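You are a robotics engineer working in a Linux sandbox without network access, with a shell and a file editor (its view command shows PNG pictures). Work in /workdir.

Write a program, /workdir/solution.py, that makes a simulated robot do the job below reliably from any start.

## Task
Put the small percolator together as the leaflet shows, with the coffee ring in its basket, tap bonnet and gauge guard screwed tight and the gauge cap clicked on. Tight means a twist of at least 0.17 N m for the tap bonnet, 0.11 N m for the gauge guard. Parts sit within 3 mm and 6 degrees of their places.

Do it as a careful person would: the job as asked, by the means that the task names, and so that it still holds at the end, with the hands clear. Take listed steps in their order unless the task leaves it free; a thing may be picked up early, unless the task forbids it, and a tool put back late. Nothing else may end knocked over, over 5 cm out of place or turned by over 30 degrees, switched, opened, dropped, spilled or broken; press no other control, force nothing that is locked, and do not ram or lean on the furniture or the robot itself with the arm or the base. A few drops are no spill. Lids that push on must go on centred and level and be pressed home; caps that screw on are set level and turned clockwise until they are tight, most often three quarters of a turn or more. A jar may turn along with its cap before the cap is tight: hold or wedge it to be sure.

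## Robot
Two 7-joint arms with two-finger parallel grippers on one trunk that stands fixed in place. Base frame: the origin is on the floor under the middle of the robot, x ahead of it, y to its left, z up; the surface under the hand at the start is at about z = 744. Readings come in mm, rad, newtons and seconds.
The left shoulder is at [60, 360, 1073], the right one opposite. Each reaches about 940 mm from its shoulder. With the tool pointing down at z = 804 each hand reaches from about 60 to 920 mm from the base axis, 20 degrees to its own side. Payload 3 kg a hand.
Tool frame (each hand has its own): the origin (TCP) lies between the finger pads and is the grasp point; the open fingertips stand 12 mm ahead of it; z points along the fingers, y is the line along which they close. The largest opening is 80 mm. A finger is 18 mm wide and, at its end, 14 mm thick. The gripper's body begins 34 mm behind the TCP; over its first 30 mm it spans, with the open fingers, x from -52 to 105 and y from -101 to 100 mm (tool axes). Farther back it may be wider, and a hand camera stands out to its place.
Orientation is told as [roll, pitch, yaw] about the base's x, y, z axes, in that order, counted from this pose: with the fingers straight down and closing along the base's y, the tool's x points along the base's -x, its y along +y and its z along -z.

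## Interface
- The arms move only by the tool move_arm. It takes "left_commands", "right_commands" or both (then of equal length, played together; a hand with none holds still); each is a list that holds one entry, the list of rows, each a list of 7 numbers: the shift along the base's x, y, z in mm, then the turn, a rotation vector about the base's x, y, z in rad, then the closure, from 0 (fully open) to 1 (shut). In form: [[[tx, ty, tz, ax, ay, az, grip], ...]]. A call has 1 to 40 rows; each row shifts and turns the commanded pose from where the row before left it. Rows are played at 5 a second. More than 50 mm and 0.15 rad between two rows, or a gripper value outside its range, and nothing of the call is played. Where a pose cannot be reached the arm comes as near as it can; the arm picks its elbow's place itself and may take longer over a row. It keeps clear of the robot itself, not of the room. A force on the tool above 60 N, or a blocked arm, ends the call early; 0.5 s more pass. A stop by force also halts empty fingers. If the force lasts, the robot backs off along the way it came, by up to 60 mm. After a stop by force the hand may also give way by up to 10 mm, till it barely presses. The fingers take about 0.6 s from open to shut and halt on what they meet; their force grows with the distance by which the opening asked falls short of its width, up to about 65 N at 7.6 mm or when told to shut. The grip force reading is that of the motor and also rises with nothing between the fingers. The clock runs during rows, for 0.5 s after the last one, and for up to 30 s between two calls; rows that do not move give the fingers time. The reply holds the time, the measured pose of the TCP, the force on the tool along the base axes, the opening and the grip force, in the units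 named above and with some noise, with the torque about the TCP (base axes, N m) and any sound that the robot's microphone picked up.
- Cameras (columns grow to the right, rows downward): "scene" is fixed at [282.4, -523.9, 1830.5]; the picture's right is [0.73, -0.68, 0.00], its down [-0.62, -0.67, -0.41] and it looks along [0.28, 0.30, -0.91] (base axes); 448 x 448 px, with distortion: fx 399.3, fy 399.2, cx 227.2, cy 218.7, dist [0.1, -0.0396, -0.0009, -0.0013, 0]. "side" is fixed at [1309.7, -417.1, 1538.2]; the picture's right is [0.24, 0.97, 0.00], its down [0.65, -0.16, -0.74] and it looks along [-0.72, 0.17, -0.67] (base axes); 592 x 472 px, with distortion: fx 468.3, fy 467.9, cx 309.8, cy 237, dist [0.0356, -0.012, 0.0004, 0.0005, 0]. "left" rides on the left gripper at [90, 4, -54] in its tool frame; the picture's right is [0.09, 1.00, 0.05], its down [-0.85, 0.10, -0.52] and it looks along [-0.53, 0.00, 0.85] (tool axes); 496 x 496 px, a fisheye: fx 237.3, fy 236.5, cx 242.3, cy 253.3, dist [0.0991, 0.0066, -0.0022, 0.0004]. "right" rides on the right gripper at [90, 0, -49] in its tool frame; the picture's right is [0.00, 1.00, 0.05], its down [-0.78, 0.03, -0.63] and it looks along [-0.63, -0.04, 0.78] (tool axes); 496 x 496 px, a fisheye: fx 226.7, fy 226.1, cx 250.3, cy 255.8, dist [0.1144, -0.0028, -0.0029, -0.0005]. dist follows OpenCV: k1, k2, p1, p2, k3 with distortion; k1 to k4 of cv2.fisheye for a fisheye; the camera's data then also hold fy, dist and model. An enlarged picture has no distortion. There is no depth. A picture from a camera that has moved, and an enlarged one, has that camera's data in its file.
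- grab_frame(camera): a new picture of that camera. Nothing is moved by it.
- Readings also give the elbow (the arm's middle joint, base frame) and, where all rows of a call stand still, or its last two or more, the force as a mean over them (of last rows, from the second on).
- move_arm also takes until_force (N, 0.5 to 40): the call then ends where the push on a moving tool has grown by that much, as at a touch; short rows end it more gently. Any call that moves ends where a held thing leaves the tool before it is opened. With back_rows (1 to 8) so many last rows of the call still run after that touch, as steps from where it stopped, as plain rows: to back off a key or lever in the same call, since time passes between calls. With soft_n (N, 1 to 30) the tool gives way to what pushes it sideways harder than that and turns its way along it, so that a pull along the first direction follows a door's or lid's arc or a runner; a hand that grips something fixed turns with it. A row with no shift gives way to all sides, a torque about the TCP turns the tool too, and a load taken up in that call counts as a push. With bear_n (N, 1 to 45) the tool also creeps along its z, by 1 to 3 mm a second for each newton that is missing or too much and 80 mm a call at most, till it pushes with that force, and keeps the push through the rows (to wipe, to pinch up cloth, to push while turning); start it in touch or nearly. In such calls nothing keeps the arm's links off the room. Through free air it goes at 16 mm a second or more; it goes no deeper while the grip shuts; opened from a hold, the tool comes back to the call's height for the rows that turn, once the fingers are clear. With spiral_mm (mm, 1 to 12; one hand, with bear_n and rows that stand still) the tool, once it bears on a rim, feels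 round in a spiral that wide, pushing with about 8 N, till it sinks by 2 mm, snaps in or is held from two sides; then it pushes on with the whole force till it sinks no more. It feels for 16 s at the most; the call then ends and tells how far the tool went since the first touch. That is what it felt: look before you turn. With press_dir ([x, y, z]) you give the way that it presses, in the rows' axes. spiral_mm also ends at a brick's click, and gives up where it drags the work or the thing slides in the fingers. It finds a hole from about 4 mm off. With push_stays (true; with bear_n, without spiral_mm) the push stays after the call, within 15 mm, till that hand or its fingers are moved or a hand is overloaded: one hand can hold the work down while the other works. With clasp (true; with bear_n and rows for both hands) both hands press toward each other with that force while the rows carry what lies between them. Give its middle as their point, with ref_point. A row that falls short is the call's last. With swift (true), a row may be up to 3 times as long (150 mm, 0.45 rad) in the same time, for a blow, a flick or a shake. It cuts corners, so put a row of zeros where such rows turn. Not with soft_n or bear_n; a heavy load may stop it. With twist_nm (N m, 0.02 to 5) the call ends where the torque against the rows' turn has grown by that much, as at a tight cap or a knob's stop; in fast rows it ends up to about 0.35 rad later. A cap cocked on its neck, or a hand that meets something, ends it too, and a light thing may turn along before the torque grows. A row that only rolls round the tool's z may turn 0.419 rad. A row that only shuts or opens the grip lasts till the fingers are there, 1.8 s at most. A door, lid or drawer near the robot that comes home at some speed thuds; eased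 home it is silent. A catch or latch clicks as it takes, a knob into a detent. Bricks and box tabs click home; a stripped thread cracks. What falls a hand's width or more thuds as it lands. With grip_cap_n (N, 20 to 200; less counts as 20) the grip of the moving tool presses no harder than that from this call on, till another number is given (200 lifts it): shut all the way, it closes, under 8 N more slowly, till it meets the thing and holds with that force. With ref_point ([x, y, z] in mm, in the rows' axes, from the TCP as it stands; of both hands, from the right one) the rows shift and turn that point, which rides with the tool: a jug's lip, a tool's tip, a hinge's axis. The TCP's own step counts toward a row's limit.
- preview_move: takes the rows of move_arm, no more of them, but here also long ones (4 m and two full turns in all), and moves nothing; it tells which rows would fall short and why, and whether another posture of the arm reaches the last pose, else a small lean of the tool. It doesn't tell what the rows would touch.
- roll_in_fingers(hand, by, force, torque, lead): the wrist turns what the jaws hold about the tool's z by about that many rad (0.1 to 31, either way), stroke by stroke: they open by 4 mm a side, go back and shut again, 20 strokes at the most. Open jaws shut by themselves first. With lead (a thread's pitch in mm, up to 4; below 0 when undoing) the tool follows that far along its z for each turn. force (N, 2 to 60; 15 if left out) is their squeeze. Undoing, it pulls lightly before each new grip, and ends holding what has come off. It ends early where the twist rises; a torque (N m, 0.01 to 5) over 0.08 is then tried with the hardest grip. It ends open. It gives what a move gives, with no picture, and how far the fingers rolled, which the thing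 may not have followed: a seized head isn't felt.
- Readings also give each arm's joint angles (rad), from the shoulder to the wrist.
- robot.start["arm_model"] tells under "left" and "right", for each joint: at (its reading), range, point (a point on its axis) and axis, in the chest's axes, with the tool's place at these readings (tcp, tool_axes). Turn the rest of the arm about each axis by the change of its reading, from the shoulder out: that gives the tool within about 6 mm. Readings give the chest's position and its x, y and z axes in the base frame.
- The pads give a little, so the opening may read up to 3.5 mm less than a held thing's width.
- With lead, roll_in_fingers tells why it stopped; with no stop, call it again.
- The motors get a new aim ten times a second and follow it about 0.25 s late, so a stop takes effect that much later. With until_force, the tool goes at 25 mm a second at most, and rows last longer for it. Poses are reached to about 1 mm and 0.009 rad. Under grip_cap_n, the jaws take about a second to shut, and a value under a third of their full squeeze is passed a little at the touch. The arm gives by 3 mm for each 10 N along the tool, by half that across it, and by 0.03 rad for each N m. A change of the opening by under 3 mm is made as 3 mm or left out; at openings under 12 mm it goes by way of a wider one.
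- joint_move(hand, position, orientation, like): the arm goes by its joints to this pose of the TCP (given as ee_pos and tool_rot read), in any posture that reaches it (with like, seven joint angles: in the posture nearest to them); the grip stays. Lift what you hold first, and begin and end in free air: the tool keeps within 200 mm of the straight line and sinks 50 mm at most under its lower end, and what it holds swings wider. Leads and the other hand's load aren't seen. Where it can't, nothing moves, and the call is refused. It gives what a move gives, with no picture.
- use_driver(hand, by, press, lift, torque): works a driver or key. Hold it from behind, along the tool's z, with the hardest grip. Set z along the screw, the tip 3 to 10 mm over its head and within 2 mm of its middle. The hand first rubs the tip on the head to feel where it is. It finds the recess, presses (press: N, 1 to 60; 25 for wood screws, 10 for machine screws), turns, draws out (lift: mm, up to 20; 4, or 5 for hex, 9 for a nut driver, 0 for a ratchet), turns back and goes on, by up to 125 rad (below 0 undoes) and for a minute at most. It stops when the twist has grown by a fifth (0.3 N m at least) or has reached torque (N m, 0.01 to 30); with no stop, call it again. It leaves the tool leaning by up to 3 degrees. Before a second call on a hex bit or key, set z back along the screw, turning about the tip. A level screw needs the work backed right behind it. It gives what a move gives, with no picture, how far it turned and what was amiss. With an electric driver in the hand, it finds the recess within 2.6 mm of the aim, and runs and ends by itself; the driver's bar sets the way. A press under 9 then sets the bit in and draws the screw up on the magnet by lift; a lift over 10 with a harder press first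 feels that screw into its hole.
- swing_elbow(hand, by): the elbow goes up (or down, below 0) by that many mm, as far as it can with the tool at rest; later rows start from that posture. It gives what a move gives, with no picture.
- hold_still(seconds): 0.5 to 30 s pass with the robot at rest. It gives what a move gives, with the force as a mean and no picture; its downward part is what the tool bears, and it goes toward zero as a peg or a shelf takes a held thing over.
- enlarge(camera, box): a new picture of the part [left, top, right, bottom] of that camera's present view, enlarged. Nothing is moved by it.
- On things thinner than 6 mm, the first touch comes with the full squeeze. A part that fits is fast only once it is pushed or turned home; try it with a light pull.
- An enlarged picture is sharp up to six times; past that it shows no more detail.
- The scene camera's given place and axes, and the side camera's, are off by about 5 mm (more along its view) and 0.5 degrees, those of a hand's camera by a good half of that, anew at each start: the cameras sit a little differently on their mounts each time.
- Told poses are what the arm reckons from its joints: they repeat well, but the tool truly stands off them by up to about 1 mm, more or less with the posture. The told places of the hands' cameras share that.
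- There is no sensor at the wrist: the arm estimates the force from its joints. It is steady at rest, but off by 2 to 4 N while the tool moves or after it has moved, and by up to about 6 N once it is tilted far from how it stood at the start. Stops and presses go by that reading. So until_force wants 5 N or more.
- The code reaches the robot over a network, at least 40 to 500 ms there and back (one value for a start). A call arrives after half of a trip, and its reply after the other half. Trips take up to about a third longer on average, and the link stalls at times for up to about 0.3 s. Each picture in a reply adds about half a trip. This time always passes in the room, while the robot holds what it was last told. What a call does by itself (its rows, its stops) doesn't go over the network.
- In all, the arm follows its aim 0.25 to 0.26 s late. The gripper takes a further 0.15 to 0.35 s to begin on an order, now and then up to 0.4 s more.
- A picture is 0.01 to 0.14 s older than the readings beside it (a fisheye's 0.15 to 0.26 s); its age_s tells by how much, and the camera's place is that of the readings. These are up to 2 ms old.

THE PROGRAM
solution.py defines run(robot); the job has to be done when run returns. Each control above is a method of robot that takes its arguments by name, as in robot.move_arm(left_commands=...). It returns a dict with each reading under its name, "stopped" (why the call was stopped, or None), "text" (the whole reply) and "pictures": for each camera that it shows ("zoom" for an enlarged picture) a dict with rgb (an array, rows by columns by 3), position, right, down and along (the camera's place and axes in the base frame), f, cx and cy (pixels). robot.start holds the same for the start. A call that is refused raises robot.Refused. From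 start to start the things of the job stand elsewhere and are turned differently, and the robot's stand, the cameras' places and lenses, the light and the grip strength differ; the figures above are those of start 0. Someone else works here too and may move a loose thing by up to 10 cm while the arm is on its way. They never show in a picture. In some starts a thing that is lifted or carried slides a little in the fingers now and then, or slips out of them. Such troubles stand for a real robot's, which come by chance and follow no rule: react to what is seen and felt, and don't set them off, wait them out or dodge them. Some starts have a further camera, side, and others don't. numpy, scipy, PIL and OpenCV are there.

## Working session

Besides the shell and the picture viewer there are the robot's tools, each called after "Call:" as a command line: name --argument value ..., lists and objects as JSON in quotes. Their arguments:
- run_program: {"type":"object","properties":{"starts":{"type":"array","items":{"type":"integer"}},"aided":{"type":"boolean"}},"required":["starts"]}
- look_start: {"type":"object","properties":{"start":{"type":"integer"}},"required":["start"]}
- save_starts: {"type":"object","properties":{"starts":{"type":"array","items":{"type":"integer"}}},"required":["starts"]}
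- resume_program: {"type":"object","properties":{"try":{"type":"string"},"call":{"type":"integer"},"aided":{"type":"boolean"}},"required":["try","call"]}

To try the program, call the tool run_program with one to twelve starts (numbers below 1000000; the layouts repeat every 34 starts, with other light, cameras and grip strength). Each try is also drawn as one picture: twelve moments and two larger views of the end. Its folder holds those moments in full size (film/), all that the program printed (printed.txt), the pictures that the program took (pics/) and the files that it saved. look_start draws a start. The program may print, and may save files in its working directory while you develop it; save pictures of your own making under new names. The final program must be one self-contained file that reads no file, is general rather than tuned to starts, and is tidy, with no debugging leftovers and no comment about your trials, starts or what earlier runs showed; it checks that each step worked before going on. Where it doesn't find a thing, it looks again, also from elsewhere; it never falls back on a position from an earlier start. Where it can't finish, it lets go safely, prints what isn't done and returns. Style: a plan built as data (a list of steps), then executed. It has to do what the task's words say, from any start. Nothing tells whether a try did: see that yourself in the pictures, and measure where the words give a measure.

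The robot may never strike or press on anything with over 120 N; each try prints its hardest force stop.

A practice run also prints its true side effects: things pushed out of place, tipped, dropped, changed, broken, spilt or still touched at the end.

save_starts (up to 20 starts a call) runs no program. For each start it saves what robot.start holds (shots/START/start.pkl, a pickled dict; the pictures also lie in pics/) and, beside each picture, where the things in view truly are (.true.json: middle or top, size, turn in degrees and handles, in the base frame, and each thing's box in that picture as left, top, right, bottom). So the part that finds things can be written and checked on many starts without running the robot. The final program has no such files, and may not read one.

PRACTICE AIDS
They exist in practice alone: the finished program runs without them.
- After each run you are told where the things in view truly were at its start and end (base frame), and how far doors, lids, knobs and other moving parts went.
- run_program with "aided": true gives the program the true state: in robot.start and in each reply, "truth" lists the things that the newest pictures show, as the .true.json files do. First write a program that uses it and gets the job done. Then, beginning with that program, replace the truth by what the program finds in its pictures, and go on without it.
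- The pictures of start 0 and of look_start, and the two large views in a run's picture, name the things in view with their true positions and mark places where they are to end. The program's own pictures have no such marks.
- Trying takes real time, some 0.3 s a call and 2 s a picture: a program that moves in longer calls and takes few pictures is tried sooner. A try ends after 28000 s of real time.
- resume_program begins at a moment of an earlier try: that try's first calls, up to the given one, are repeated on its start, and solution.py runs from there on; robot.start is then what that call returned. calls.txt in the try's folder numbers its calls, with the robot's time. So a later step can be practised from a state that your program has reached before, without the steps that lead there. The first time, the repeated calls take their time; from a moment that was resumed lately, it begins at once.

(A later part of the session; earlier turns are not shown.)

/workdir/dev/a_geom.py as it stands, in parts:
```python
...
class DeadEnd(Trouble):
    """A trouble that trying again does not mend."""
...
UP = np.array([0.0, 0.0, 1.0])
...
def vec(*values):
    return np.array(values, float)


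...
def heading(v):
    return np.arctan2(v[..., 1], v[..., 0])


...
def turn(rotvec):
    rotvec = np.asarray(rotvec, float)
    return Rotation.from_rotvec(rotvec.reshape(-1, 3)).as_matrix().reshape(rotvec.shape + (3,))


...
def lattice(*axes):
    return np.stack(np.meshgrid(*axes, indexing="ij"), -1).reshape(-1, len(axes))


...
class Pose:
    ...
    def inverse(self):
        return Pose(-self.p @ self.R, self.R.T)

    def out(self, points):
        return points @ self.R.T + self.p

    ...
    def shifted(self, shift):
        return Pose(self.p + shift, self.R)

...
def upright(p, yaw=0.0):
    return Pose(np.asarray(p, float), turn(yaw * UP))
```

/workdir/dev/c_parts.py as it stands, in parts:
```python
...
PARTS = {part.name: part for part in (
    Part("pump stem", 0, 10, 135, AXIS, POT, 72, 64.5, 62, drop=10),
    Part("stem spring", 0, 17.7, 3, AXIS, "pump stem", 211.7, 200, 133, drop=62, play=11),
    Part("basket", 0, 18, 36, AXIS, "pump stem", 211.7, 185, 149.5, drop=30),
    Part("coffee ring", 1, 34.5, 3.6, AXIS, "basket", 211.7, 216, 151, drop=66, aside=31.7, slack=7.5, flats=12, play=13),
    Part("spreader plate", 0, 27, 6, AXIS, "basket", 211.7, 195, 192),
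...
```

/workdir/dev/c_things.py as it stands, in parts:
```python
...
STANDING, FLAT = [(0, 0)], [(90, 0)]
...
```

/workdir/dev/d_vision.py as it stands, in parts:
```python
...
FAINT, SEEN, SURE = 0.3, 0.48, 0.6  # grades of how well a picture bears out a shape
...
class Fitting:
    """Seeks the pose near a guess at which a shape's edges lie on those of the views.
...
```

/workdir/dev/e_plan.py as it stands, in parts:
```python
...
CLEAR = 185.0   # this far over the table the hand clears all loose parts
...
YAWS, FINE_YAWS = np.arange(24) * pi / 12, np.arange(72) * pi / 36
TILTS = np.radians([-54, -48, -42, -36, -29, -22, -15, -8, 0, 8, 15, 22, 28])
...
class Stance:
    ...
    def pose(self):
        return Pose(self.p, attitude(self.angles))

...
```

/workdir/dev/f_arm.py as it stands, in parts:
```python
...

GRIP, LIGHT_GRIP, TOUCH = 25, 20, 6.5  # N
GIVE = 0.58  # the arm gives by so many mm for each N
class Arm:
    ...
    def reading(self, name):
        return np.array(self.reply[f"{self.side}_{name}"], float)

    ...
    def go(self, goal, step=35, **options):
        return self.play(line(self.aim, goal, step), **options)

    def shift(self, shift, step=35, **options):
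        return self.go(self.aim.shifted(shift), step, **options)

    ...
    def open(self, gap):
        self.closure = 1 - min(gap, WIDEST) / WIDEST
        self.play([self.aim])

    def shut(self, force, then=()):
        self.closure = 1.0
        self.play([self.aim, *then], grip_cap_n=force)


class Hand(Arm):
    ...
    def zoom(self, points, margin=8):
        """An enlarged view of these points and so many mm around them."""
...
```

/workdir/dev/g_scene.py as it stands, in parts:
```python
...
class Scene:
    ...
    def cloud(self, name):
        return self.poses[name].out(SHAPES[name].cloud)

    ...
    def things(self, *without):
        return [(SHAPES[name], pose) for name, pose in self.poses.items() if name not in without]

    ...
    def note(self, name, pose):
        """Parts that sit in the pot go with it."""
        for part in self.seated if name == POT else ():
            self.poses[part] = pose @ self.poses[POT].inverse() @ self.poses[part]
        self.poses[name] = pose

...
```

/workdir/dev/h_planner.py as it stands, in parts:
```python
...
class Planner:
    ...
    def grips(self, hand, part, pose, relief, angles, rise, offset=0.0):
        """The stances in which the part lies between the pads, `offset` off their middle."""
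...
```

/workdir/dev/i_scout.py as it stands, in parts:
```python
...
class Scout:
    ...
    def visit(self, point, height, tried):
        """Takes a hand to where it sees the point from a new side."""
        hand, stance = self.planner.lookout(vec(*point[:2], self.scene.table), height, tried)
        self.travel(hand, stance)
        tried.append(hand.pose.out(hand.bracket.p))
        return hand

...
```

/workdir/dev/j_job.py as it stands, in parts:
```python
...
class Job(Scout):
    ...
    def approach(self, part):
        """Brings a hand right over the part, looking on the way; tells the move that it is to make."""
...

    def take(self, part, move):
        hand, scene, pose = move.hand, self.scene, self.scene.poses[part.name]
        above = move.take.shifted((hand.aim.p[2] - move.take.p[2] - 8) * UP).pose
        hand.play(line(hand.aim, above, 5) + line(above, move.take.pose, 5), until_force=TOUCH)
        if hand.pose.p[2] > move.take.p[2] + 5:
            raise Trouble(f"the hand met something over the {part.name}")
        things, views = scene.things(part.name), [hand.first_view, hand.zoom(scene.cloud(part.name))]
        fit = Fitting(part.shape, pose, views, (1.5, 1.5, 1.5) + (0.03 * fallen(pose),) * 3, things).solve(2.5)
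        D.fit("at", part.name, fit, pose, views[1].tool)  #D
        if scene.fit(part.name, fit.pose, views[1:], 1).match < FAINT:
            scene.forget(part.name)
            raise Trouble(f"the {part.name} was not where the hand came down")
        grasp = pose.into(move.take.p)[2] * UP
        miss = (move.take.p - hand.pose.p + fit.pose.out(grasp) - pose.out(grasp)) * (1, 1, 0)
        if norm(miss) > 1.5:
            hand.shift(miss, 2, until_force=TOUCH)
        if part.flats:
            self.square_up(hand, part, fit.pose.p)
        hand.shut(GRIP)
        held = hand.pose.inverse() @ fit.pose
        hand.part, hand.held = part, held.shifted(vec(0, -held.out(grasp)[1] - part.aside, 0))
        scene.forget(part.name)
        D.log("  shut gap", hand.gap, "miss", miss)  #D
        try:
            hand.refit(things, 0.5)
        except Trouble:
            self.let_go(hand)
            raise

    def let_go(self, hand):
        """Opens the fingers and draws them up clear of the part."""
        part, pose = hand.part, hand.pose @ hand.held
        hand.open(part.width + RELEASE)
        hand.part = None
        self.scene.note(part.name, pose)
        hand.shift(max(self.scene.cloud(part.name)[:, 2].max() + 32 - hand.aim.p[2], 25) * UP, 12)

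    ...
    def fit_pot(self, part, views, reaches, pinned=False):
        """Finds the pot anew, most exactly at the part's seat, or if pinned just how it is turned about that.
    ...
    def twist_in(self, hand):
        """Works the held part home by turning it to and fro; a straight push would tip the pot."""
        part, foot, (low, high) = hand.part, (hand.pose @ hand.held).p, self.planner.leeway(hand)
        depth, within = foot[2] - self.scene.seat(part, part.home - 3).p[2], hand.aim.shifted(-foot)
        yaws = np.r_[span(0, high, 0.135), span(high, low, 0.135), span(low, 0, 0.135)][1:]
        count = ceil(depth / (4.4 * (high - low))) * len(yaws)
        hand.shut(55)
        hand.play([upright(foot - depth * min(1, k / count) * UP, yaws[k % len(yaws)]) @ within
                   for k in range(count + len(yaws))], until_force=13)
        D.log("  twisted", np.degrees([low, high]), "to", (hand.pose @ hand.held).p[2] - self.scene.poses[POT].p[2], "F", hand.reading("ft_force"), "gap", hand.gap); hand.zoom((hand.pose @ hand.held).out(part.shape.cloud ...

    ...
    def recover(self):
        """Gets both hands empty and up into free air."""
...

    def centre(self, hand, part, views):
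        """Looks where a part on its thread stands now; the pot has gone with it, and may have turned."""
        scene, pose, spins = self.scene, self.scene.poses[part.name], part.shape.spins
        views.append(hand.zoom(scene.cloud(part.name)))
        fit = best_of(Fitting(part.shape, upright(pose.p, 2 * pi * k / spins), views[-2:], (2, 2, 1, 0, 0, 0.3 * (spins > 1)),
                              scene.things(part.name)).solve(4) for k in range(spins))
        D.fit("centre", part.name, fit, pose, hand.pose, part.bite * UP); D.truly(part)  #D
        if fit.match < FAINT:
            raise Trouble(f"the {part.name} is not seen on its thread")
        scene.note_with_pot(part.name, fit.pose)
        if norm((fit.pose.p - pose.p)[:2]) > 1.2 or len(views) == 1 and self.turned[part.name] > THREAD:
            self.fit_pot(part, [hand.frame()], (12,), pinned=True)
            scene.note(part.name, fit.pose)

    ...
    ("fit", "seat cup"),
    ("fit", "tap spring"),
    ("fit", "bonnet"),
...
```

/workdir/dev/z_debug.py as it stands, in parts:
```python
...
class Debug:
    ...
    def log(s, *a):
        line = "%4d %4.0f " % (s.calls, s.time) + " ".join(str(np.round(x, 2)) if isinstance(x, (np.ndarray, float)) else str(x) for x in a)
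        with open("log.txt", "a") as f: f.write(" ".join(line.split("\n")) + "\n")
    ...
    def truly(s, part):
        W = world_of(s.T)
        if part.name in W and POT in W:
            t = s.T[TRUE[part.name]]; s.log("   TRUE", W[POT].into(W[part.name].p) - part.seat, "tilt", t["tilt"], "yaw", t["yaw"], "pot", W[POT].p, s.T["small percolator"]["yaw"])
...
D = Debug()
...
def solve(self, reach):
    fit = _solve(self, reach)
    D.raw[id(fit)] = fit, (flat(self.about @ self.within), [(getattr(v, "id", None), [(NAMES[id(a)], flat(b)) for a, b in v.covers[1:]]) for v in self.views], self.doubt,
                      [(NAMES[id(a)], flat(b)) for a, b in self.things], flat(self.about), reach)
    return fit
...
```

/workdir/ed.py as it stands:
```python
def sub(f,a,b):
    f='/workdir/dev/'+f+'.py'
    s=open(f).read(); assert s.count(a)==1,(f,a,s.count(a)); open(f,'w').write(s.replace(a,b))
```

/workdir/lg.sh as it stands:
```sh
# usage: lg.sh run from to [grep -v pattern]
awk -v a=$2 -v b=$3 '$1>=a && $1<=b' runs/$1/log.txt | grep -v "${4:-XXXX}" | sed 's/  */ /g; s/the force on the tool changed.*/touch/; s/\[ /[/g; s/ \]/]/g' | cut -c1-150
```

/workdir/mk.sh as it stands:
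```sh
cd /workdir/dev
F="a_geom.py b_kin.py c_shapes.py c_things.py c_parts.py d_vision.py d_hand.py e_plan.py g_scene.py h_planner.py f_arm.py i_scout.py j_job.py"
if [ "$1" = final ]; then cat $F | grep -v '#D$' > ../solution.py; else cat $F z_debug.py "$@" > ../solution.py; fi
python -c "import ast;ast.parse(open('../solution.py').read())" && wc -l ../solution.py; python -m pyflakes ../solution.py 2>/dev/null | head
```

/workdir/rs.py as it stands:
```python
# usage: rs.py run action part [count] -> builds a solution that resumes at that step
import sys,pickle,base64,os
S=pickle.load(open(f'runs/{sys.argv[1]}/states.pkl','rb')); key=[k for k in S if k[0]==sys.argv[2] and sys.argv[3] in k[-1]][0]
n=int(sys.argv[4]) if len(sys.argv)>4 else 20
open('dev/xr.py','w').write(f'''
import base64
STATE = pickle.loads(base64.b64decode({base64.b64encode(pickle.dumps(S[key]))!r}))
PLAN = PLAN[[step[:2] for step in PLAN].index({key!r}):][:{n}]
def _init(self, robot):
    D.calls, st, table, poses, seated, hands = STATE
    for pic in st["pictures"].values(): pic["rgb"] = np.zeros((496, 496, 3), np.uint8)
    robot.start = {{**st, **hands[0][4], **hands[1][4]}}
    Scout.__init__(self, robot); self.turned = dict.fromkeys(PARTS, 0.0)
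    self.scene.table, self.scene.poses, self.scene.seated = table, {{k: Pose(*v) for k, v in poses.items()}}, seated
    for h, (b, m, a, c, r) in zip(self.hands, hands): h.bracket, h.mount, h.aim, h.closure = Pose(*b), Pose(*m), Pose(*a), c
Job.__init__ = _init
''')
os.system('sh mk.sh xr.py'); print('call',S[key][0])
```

```bash
cd /workdir && python3 - <<'EOF'
from ed import sub
sub('c_things','''lying=FLAT + [(180, 0)]),''','''lying=FLAT),''')
sub('h_planner','''            yaws = YAWS if pose.lean > rad(155) else heading(pose.axis) + vec(0, pi)
            return map(self.wary, self.grips(hand, part, pose, relief, lattice(yaws, rolls, TILTS), 8))''','''            return map(self.wary, self.grips(hand, part, pose, relief, lattice(heading(pose.axis) + vec(0, pi), rolls, TILTS), 8))''')
EOF
sh mk.sh; grep -B1 "STEP fit tap spring" runs/0*/log.txt | grep "TRUE.*tilt [2-9]" | cut -c1-100; grep -A9 "twisted" runs/035_start10/log.txt | cut -c1-120
```

```text
2094 ../solution.py
runs/019_start54/log.txt- 118  169    TRUE [-0.53  0.02 75.  ] tilt 6 yaw -7.0 pot [ 673.94 -201.15 
runs/020_start37/log.txt- 122  186    TRUE [-0.67 -0.34 75.  ] tilt 2 yaw -107.0 pot [ 670.32 -297.8
runs/020_start43/log.txt- 112  166    TRUE [-0.67  0.33 75.  ] tilt 9 yaw 77.0 pot [ 719.25 -348.67 
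runs/035_start10/log.txt- 290  516    TRUE [-0.1   0.98 74.  ] tilt 4 yaw 50.0 pot [ 731.15 -182.46 
runs/035_start39/log.txt- 294  401    TRUE [ 0.33 -0.71 75.  ] tilt 4 yaw -160.0 pot [ 617.15 -121.1
 286  512   twisted [-15.  15.] to 73.49 F [-0.9  2.6  6.9] gap 3.2
 287  512    TRUE [-0.1   0.98 74.  ] tilt 4 yaw 50.0 pot [ 731.15 -182.46  748.  ] -99.0
 290  516     pot percolator m 0.71 s 0.48 d [-0.4  0.  -0.1] lean 0.0 err [-2.3 -0.7  0.6] #154
 290  516     inspect seat cup m 0.49 s 0.39 d [-0.  -0.7  0.4] lean 0.6 err [-2.4  0.2  1. ] #155
 290  516   off [-0.06  0.69  0.42] 0.6
 290  516    TRUE [-0.1   0.98 74.  ] tilt 4 yaw 50.0 pot [ 731.15 -182.46  748.  ] -99.0
 290  516 STEP fit tap spring
 290  516  plan left direct [-15.   0.  22.] [-15.   0.  22.] 9.84
 291  520   travel left [695.03  40.16 933.72] [-15.   0.  22.]
 294  525     refine basket tray m 0.91 s 0.55 d [-2.1 -0.5  0. ] lean 0.0 err [-2.7  0.8  0.7] #156
```

```bash
cd /workdir && python3 - <<'EOF'
from ed import sub
sub('j_job','''    def centre(self, hand, part, views):''','''    def plumb(self, name):
        """Looks from above whether a part that can lean in its seat stands straight, and draws its top over if not."""
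        part, scene, tried = PARTS[name], self.scene, []
        grasp = (part.bite + 4) * UP
        for limit in np.radians([2.5, 3.5, 4.5, 5.5]):
            hand = self.visit(scene.poses[name].p, CLEAR + 50, tried)
            views = [hand.zoom(scene.cloud(name), 12)]
            self.fit_pot(part, views, (3,))
            seat = scene.seat(part, part.home)
            fit = Fitting(part.shape, seat, views, (0.2, 0.2, 0.4, 0.06, 0.06, 0), scene.things(name), seat.shifted(10 * UP)).solve(4)
            D.fit("plumb", name, fit, seat); D.truly(part)  #D
            if fit.match > FAINT:
                scene.note(name, fit.pose)
                if fit.pose.lean < limit:
                    return
                tried.clear()
                with suppress(Trouble):
                    move = self.approach(part)
                    self.take(part, move)
                    move.hand.shift((seat.out(grasp) - fit.pose.out(grasp)) * (1, 1, 0), 0.7)
                    move.hand.held = move.hand.pose.inverse() @ upright((move.hand.pose @ move.hand.held).out(grasp) - grasp)
                    self.seat(move.hand)
                self.recover()
                scene.note(name, seat)
        raise DeadEnd(f"the {name} is not seen to stand straight")

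    def centre(self, hand, part, views):''')
sub('j_job','''    ("fit", "tap spring"),''','''    ("plumb", "seat cup"),
    ("fit", "tap spring"),''')
s=open('rs.py').read()
s=s.replace("PLAN = PLAN[[step[:2] for step in PLAN].index({key!r}):][:{n}]","PLAN = PLAN[[step[:2] for step in PLAN].index({key!r}) - {os.environ.get('BACK',0)}:][:{n}]")
open('rs.py','w').write(s)
EOF
BACK=1 python3 rs.py 035_start10 fit "tap spring" 1
```

```text
2133 ../solution.py
call 290
```

Call:
resume_program --try "035_start10" --call 290 --aided true

```text
start 10: the program ran to its end; ended at 614 s after 54 calls; force stops 0; side effects: none; picture: runs/036_start10/film.png
truly, at the start (base frame, mm): pump stem middle [744.0, 17.0, 827.0], turned -106.0 degrees; stem spring middle [584.0, 214.0, 760.0], turned -16.0 degrees; coffee basket middle [768.0, 152.0, 776.0], turned -159.0 degrees; coffee filter ring middle [571.0, -365.0, 761.0], turned -153.0 degrees; spreader plate middle [613.0, 82.0, 760.0], turned -17.0 degrees; percolator lid middle [623.0, -530.0, 775.0], turned 41.0 degrees; tap seat cup middle [493.0, 192.0, 767.0], turned 26.0 degrees; tap spring middle [696.0, 40.0, 759.0], turned 113.0 degrees; sight tube middle [651.0, -366.0, 815.0], turned 47.0 degrees; tap bonnet middle [662.0, 182.0, 768.0], turned -30.0 degrees; gauge guard middle [736.0, -409.0, 814.0], turned -32.0 degrees; gauge cap middle [502.0, -475.0, 764.0], turned 142.0 degrees; small percolator middle [703.0, -178.0, 860.0], turned -99.0 degrees; basket tray middle [686.0, 126.0, 754.0], turned -108.0 degrees; lid tray middle [606.0, -465.0, 760.0], turned -112.0 degrees
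truly, at the end (base frame, mm): pump stem middle [731.0, -182.0, 885.0], turned -110.0 degrees; stem spring middle [730.0, -183.0, 889.0], turned -11.0 degrees; coffee basket middle [730.0, -182.0, 921.0], turned -125.0 degrees; coffee filter ring middle [730.0, -184.0, 909.0], turned 152.0 degrees; spreader plate middle [731.0, -183.0, 948.0], turned -50.0 degrees; percolator lid middle [729.0, -182.0, 989.0], turned 41.0 degrees; tap seat cup middle [602.0, -163.0, 841.0], turned 51.0 degrees; tap spring middle [696.0, 40.0, 759.0], turned 113.0 degrees; sight tube middle [651.0, -366.0, 815.0], turned 47.0 degrees; tap bonnet middle [662.0, 182.0, 768.0], turned -30.0 degrees; gauge guard middle [736.0, -408.0, 814.0], turned -32.0 degrees; gauge cap middle [502.0, -475.0, 764.0], turned 142.0 degrees
```

```bash
cd /workdir && sh lg.sh 036_start10 0 2000 "refine\|suspect\|examine" | cut -c1-130
```

```text
 290 0 STEP plumb seat cup
 290 0 travel left [612.42 -160.11 983.72] [-15. 0. 0.]
 293 521 pot percolator m 0.75 s 0.28 d [0.7 -0.1 0.4] lean 0.0 err [-1.6 -0.8 1.] #0
 293 521 plumb seat cup m 0.80 s 0.58 d [0.6 -0.7 -0.] lean 4.9 err [-1.1 -0.1 1.] #1
 293 521 TRUE [-0.1 0.98 74.] tilt 4 yaw 50.0 pot [731.15 -182.46 748.] -99.0
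 293 521 plan right direct [0. 0. 28.] [0. -2. 32.] 9.18
 298 534 travel right [600.89 -163.88 933.72] [0. 0. 28.]
 302 541 travel right [600.89 -163.88 900.66] [0. 0. 28.]
 306 544 plan right direct [0. 0. 28.] [0. -2. 32.] 5.57
 308 549 at seat cup m 0.76 s 0.34 d [0.8 0. -0.4] lean 4.9 err [-0.6 0.1 0.1] #7
 309 552 shut gap 4.2 miss [0.5 0.59 0.]
 313 561 twisted [-15. 15.] to 73.32 F [-1.1 2.3 3.3] gap 3.2
 314 561 TRUE [-0.1 0.98 74.] tilt 4 yaw 50.0 pot [731.15 -182.46 748.] -99.0
 317 567 travel right [610.22 -159.28 983.72] [0. 0. 0.]
 319 570 pot percolator m 0.77 s 0.28 d [-0.4 -0.4 0.2] lean 0.0 err [-2.1 -0.7 1.2] #8
 319 570 plumb seat cup m 0.82 s 0.59 d [0.6 -0.2 0.] lean 3.7 err [-1.5 0.1 1.2] #9
 319 570 TRUE [-0.1 0.98 74.] tilt 3 yaw 50.0 pot [731.15 -182.46 748.] -99.0
 319 570 plan right direct [-15. 0. 28.] [-0. 0. 32.] 8.46
 320 572 travel right [600.26 -162.75 933.72] [-15. 0. 28.]
 324 576 travel right [600.26 -162.75 900.88] [-15. 0. 28.]
 328 579 plan right direct [-15. 0. 28.] [-0. 0. 32.] 5.38
 330 584 at seat cup m 0.72 s 0.34 d [0.9 0. -0.5] lean 3.7 err [-0.7 0.1 0.1] #15
 331 587 shut gap 3.6 miss [0.41 0.07 -0.]
 335 596 twisted [-15. 15.] to 72.86 F [-1.5 1. 3.7] gap 3.2
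 336 596 TRUE [-0.1 0.98 74.] tilt 3 yaw 51.0 pot [731.15 -182.46 748.] -99.0
 339 602 travel right [610.32 -162.32 983.72] [-15. 0. 0.]
 341 605 pot percolator m 0.85 s 0.27 d [0.2 0.3 0.1] lean 0.0 err [-1.6 -0.9 1.3] #16
 341 605 plumb seat cup m 0.87 s 0.63 d [0.5 -0.1 -0.] lean 3.3 err [-1.2 0.4 1.3] #17
 341 605 TRUE [-0.1 0.98 74.] tilt 3 yaw 51.0 pot [731.15 -182.46 748.] -99.0
 344 614 END
```

```bash
cd /workdir && python3 - <<'EOF'
from ed import sub
sub('j_job','''                    self.take(part, move)
                    move.hand.shift((seat.out(grasp) - fit.pose.out(grasp)) * (1, 1, 0), 0.7)
                    move.hand.held = move.hand.pose.inverse() @ upright((move.hand.pose @ move.hand.held).out(grasp) - grasp)
                    self.seat(move.hand)
''','''                    hand, goal = move.hand, self.take(part, move).out(grasp) + seat.out(grasp) - fit.pose.out(grasp)
                    D.log("  goal", goal, "from", (hand.pose @ hand.held).out(grasp), hand.reading("ft_force"))  #D
                    hand.shift((goal - (hand.pose @ hand.held).out(grasp)) * (1, 1, 0), 0.7)
                    D.log("  now", (hand.pose @ hand.held).out(grasp), hand.reading("ft_force"))  #D
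                    hand.held = hand.pose.inverse() @ upright((hand.pose @ hand.held).out(grasp) - grasp)
                    self.seat(hand)
''')
sub('j_job','''            self.let_go(hand)
            raise

''','''            self.let_go(hand)
            raise
        return fit.pose

''')
sub('j_job','''    def take(self, part, move):
''','''    def take(self, part, move):
        """Goes down and grips the part; tells where it was seen just before."""
''')
sub('j_job','''D.log("  twisted", np.degrees([low, high]),''','''D.log("  twisted", (hand.pose @ hand.held).out(32 * UP),''')
EOF
BACK=1 python3 rs.py 035_start10 fit "tap spring" 1; COLS=3 SIZE=330 CROP=60 python3 dbg.py 036_start10:1,1b,17b
```

```text
2137 ../solution.py
call 290
```

Call:
resume_program --try "035_start10" --call 290 --aided true

```text
start 10: the program ran to its end; ended at 579 s after 32 calls; force stops 0; side effects: none; picture: runs/037_start10/film.png
truly, at the start (base frame, mm): pump stem middle [744.0, 17.0, 827.0], turned -106.0 degrees; stem spring middle [584.0, 214.0, 760.0], turned -16.0 degrees; coffee basket middle [768.0, 152.0, 776.0], turned -159.0 degrees; coffee filter ring middle [571.0, -365.0, 761.0], turned -153.0 degrees; spreader plate middle [613.0, 82.0, 760.0], turned -17.0 degrees; percolator lid middle [623.0, -530.0, 775.0], turned 41.0 degrees; tap seat cup middle [493.0, 192.0, 767.0], turned 26.0 degrees; tap spring middle [696.0, 40.0, 759.0], turned 113.0 degrees; sight tube middle [651.0, -366.0, 815.0], turned 47.0 degrees; tap bonnet middle [662.0, 182.0, 768.0], turned -30.0 degrees; gauge guard middle [736.0, -409.0, 814.0], turned -32.0 degrees; gauge cap middle [502.0, -475.0, 764.0], turned 142.0 degrees; small percolator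 middle [703.0, -178.0, 860.0], turned -99.0 degrees; basket tray middle [686.0, 126.0, 754.0], turned -108.0 degrees; lid tray middle [606.0, -465.0, 760.0], turned -112.0 degrees
truly, at the end (base frame, mm): percolator lid middle [729.0, -182.0, 989.0], turned 41.0 degrees; tap seat cup middle [602.0, -163.0, 841.0], turned 51.0 degrees; tap spring middle [696.0, 40.0, 759.0], turned 113.0 degrees; sight tube middle [651.0, -366.0, 815.0], turned 47.0 degrees; tap bonnet middle [662.0, 182.0, 768.0], turned -30.0 degrees; gauge guard middle [736.0, -408.0, 814.0], turned -32.0 degrees; gauge cap middle [502.0, -475.0, 764.0], turned 142.0 degrees
```

```bash
cd /workdir && sh lg.sh 037_start10 0 2000 "refine\|suspect\|examine\|travel\|plan\|pot perc" | cut -c1-130
```

```text
 290 0 STEP plumb seat cup
 293 521 plumb seat cup m 0.79 s 0.59 d [0.6 -0.7 -0.] lean 4.8 err [-1.1 -0.3 1.2] #1
 293 521 TRUE [-0.1 0.98 74.] tilt 4 yaw 50.0 pot [731.15 -182.46 748.] -99.0
 308 550 at seat cup m 0.70 s 0.41 d [1.1 -0. -0.6] lean 4.8 err [-1.5 0.1 0.2] #7
 309 552 shut gap 4.0 miss [0.53 0.5 -0.]
 310 552 held seat cup m 0.48 s 0.31 d [0.1 -0.2 0.] lean 4.9 err [-1.3 1.3 0.] #8
 310 552 goal [599.9 -162.12 854.24] from [601.58 -163.38 854.2] [-0.2 1.3 -1.5]
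 311 555 now [601.58 -163.39 854.2] [2.6 -0.6 -1.4]
 313 562 twisted [599.45 -162.36 854.7] to 73.5 F [-1.6 -2.6 4.7] gap 3.1
 314 562 TRUE [-0.1 0.98 74.] tilt 4 yaw 51.0 pot [731.15 -182.46 748.] -99.0
 319 570 plumb seat cup m 0.82 s 0.63 d [0.5 -0. -0.1] lean 3.5 err [-1.5 0.3 1.] #10
 319 570 TRUE [-0.1 0.98 74.] tilt 4 yaw 51.0 pot [731.15 -182.46 748.] -99.0
 322 579 END
```

View /workdir/v/dbg.png

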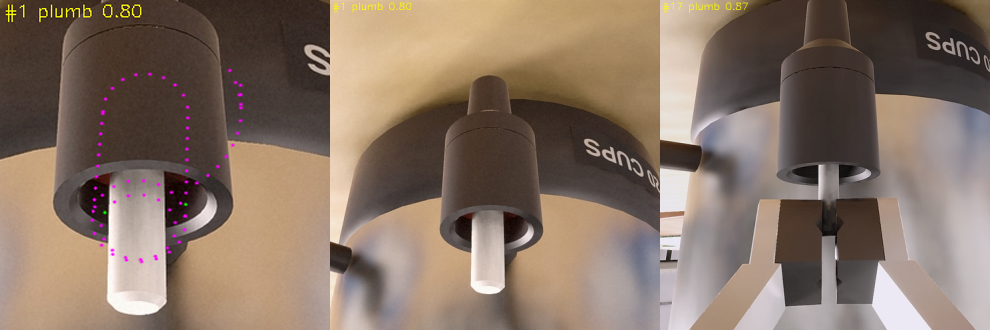

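```bash
cd /workdir && python3 - <<'EOF'
from ed import sub
s=open('dev/j_job.py').read()
a=s.index('    def plumb'); b=s.index('    def centre(self')
s=s[:a]+'''    def straighten(self, part, pivot):
        """Grips a part that leans in its seat, rights it about this point of it and works it home again."""
        move = self.approach(part)
        hand, seen = move.hand, self.take(part, move)
        pose = hand.pose @ hand.held
        hand.shut(FIRM_GRIP)
        hand.go(Pose(seen.out(pivot), turn(np.cross(pose.axis, UP))) @ hand.aim.shifted(-pose.out(pivot)), 0.7)
        self.seat(hand)

    def plumb(self, name):
        """Looks from above whether a part that can lean in its seat stands straight, and straightens it if not."""
        part, scene, pivot, tried = PARTS[name], self.scene, 10 * UP, []
        for limit in np.radians([3, 4, 5, 5.5]):
            views = [self.visit(scene.poses[name].p, CLEAR + 50, tried).zoom(scene.cloud(name), 12)]
            self.fit_pot(part, views, (3,))
            seat = scene.seat(part, part.home)
            fit = Fitting(part.shape, seat, views, (0.2, 0.2, 0.4, 0.06, 0.06, 0), scene.things(name), seat.shifted(pivot)).solve(4)
            D.fit("plumb", name, fit, seat); D.truly(part)  #D
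            if fit.match > FAINT:
                scene.note(name, fit.pose)
                if fit.pose.lean < limit:
                    return
                with suppress(Trouble):
                    self.straighten(part, pivot)
                self.recover()
                scene.note(name, seat)
                tried.clear()
        print(f"Not quite done: the {name} is not seen to stand straight.")

'''+s[b:]
open('dev/j_job.py','w').write(s)
sub('j_job','hand.shut(55)','hand.shut(FIRM_GRIP)')
sub('f_arm','GRIP, LIGHT_GRIP, TOUCH = 25, 20, 6.5  # N','LIGHT_GRIP, GRIP, FIRM_GRIP, TOUCH = 20, 25, 55, 6.5  # N')
EOF
BACK=1 python3 rs.py 035_start10 fit "tap spring" 1
```

```text
2138 ../solution.py
call 290
```

Call:
resume_program --try "035_start10" --call 290 --aided true

```text
start 10: the program ran to its end; ended at 580 s after 33 calls; force stops 0; side effects: none; picture: runs/038_start10/film.png
truly, at the start (base frame, mm): pump stem middle [744.0, 17.0, 827.0], turned -106.0 degrees; stem spring middle [584.0, 214.0, 760.0], turned -16.0 degrees; coffee basket middle [768.0, 152.0, 776.0], turned -159.0 degrees; coffee filter ring middle [571.0, -365.0, 761.0], turned -153.0 degrees; spreader plate middle [613.0, 82.0, 760.0], turned -17.0 degrees; percolator lid middle [623.0, -530.0, 775.0], turned 41.0 degrees; tap seat cup middle [493.0, 192.0, 767.0], turned 26.0 degrees; tap spring middle [696.0, 40.0, 759.0], turned 113.0 degrees; sight tube middle [651.0, -366.0, 815.0], turned 47.0 degrees; tap bonnet middle [662.0, 182.0, 768.0], turned -30.0 degrees; gauge guard middle [736.0, -409.0, 814.0], turned -32.0 degrees; gauge cap middle [502.0, -475.0, 764.0], turned 142.0 degrees; small percolator middle [703.0, -178.0, 860.0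], turned -99.0 degrees; basket tray middle [686.0, 126.0, 754.0], turned -108.0 degrees; lid tray middle [606.0, -465.0, 760.0], turned -112.0 degrees
truly, at the end (base frame, mm): percolator lid middle [729.0, -182.0, 989.0], turned 41.0 degrees; tap seat cup middle [602.0, -163.0, 841.0], turned 47.0 degrees; tap spring middle [696.0, 40.0, 759.0], turned 113.0 degrees; sight tube middle [651.0, -366.0, 815.0], turned 47.0 degrees; tap bonnet middle [662.0, 182.0, 768.0], turned -30.0 degrees; gauge guard middle [736.0, -408.0, 814.0], turned -32.0 degrees; gauge cap middle [502.0, -475.0, 764.0], turned 142.0 degrees
```

```bash
cd /workdir && sh lg.sh 038_start10 0 2000 "refine\|suspect\|examine\|travel\|plan\|pot perc" | cut -c1-130; BACK=1 python3 rs.py 035_start39 fit "tap spring" 1
```

```text
 290 0 STEP plumb seat cup
 293 521 plumb seat cup m 0.81 s 0.60 d [0.6 -0.8 -0.] lean 4.8 err [-1.1 -0.1 1.3] #1
 293 521 TRUE [-0.1 0.98 74.] tilt 4 yaw 50.0 pot [731.15 -182.46 748.] -99.0
 308 550 at seat cup m 0.69 s 0.36 d [1.1 -0. -0.5] lean 4.8 err [-1.1 0.2 0.2] #7
 309 552 shut gap 4.0 miss [0.49 0. -0.]
 314 563 twisted [599.4 -162.06 853.93] to 72.66 F [-0.1 1.7 3.2] gap 3.1
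 315 563 TRUE [-0.1 0.98 74.] tilt 3 yaw 47.0 pot [731.15 -182.46 748.] -99.0
 320 571 plumb seat cup m 0.76 s 0.62 d [0.5 -0.1 0.1] lean 2.9 err [-1.3 0.3 1.3] #9
 320 571 TRUE [-0.1 0.98 74.] tilt 3 yaw 47.0 pot [731.15 -182.46 748.] -99.0
 323 580 END
2138 ../solution.py
call 294
```

Call:
resume_program --try "035_start39" --call 294 --aided true

```text
start 39: the program ran to its end; ended at 443 s after 31 calls; force stops 0; side effects: none; picture: runs/039_start39/film.png
truly, at the start (base frame, mm): pump stem middle [678.0, 51.0, 809.0], turned 94.0 degrees; stem spring middle [503.0, 267.0, 742.0], turned -36.0 degrees; coffee basket middle [689.0, 202.0, 759.0], turned -142.0 degrees; coffee filter ring middle [495.0, -335.0, 743.0], turned 62.0 degrees; spreader plate middle [576.0, 109.0, 742.0], turned 118.0 degrees; percolator lid middle [550.0, -474.0, 758.0], turned -40.0 degrees; tap seat cup middle [576.0, 318.0, 750.0], turned -140.0 degrees; sight tube middle [614.0, -359.0, 798.0], turned 1.0 degrees; tap bonnet middle [529.0, 240.0, 762.0], turned 129.0 degrees; gauge guard middle [677.0, -369.0, 797.0], turned 144.0 degrees; gauge cap middle [415.0, -443.0, 746.0], turned 103.0 degrees; small percolator middle [597.0, -102.0, 843.0], turned -135.0 degrees; lid tray middle [546.0, -421.0, 742.0], turned -113.0 degrees; basket tray middle [628.0, 153.0, 736.0], turned -91.0 degrees
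truly, at the end (base frame, mm): pump stem middle [616.0, -121.0, 867.0], turned 91.0 degrees; stem spring middle [617.0, -122.0, 871.0], turned -36.0 degrees; coffee basket middle [617.0, -121.0, 904.0], turned -143.0 degrees; coffee filter ring middle [617.0, -123.0, 891.0], turned 15.0 degrees; spreader plate middle [616.0, -121.0, 930.0], turned 118.0 degrees; percolator lid middle [616.0, -121.0, 971.0], turned -41.0 degrees; tap seat cup middle [526.0, -28.0, 824.0], turned -159.0 degrees; tap spring middle [751.0, 127.0, 741.0], turned -129.0 degrees; sight tube middle [614.0, -359.0, 798.0], turned 1.0 degrees; tap bonnet middle [529.0, 240.0, 762.0], turned 129.0 degrees; gauge guard middle [677.0, -369.0, 797.0], turned 144.0 degrees; gauge cap middle [415.0, -443.0, 747.0], turned 103.0 degrees
```

```bash
cd /workdir && sh lg.sh 039_start39 0 2000 "refine\|suspect\|examine\|travel\|plan\|pot perc" | cut -c1-130
```

```text
 294 0 STEP plumb seat cup
 296 404 plumb seat cup m 0.73 s 0.62 d [-0.2 0.4 0.1] lean 3.3 err [-1.8 1.3 0.2] #1
 296 404 TRUE [0.33 -0.71 75.] tilt 4 yaw -160.0 pot [617.15 -121.15 730.] -135.0
 305 414 at seat cup m 0.57 s 0.35 d [0.6 -0.1 -0.4] lean 3.3 err [-1.3 -0.2 -0.6] #5
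 306 416 shut gap 4.1 miss [0.22 -0.94 -0.]
 307 416 held seat cup m 0.47 s 0.30 d [0.1 -0.2 0.1] lean 3.2 err [-0.8 -0.1 -0.7] #6
 311 424 twisted [524.44 -27.92 836.41] to 73.28 F [-0.6 -1.3 8.] gap 4.1
 312 424 TRUE [-0.38 -1.41 75.] tilt 0 yaw -159.0 pot [617.15 -121.15 730.] -135.0
 317 431 plumb seat cup m 0.67 s 0.63 d [0.3 0. 0.1] lean 1.1 err [-1.9 0.8 0.2] #8
 317 431 TRUE [-0.38 -1.41 75.] tilt 0 yaw -159.0 pot [617.15 -121.15 730.] -135.0
 325 443 END
```

```bash
cd /workdir && sh mk.sh && wc -l solution.py dev/*.py && cat mk.sh && ls runs | tail -20
```

```text
2126 ../solution.py
  2126 solution.py
   142 dev/a_geom.py
    73 dev/b_kin.py
    46 dev/base0.py
    47 dev/c_parts.py
   178 dev/c_shapes.py
    58 dev/c_shapes_old.py
    90 dev/c_things.py
    27 dev/d_hand.py
   216 dev/d_vision.py
    16 dev/e1.py
    51 dev/e2.py
    17 dev/e3.py
    13 dev/e4.py
    26 dev/e5.py
    40 dev/e6.py
   146 dev/e_plan.py
   180 dev/f_arm.py
    98 dev/g_exp.py
   151 dev/g_scene.py
   117 dev/h_exp.py
   177 dev/h_planner.py
   164 dev/i_scout.py
   458 dev/j_job.py
    25 dev/x1.py
    40 dev/x2.py
     1 dev/x3.py
     1 dev/x4.py
    45 dev/xe.py
    12 dev/xr.py
     2 dev/xv.py
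    77 dev/z_debug.py
  4860 total
cd /workdir/dev
F="a_geom.py b_kin.py c_shapes.py c_things.py c_parts.py d_vision.py d_hand.py e_plan.py g_scene.py h_planner.py f_arm.py i_scout.py j_job.py"
if [ "$1" = final ]; then cat $F | grep -v '#D$' > ../solution.py; else cat $F z_debug.py "$@" > ../solution.py; fi
python -c "import ast;ast.parse(open('../solution.py').read())" && wc -l ../solution.py; python -m pyflakes ../solution.py 2>/dev/null | head
033_start39
033_start43
033_start49
033_start93
034_start39
034_start43
034_start49
034_start93
035_start10
035_start11
035_start15
035_start17
035_start25
035_start39
035_start43
035_start93
036_start10
037_start10
038_start10
039_start39
```

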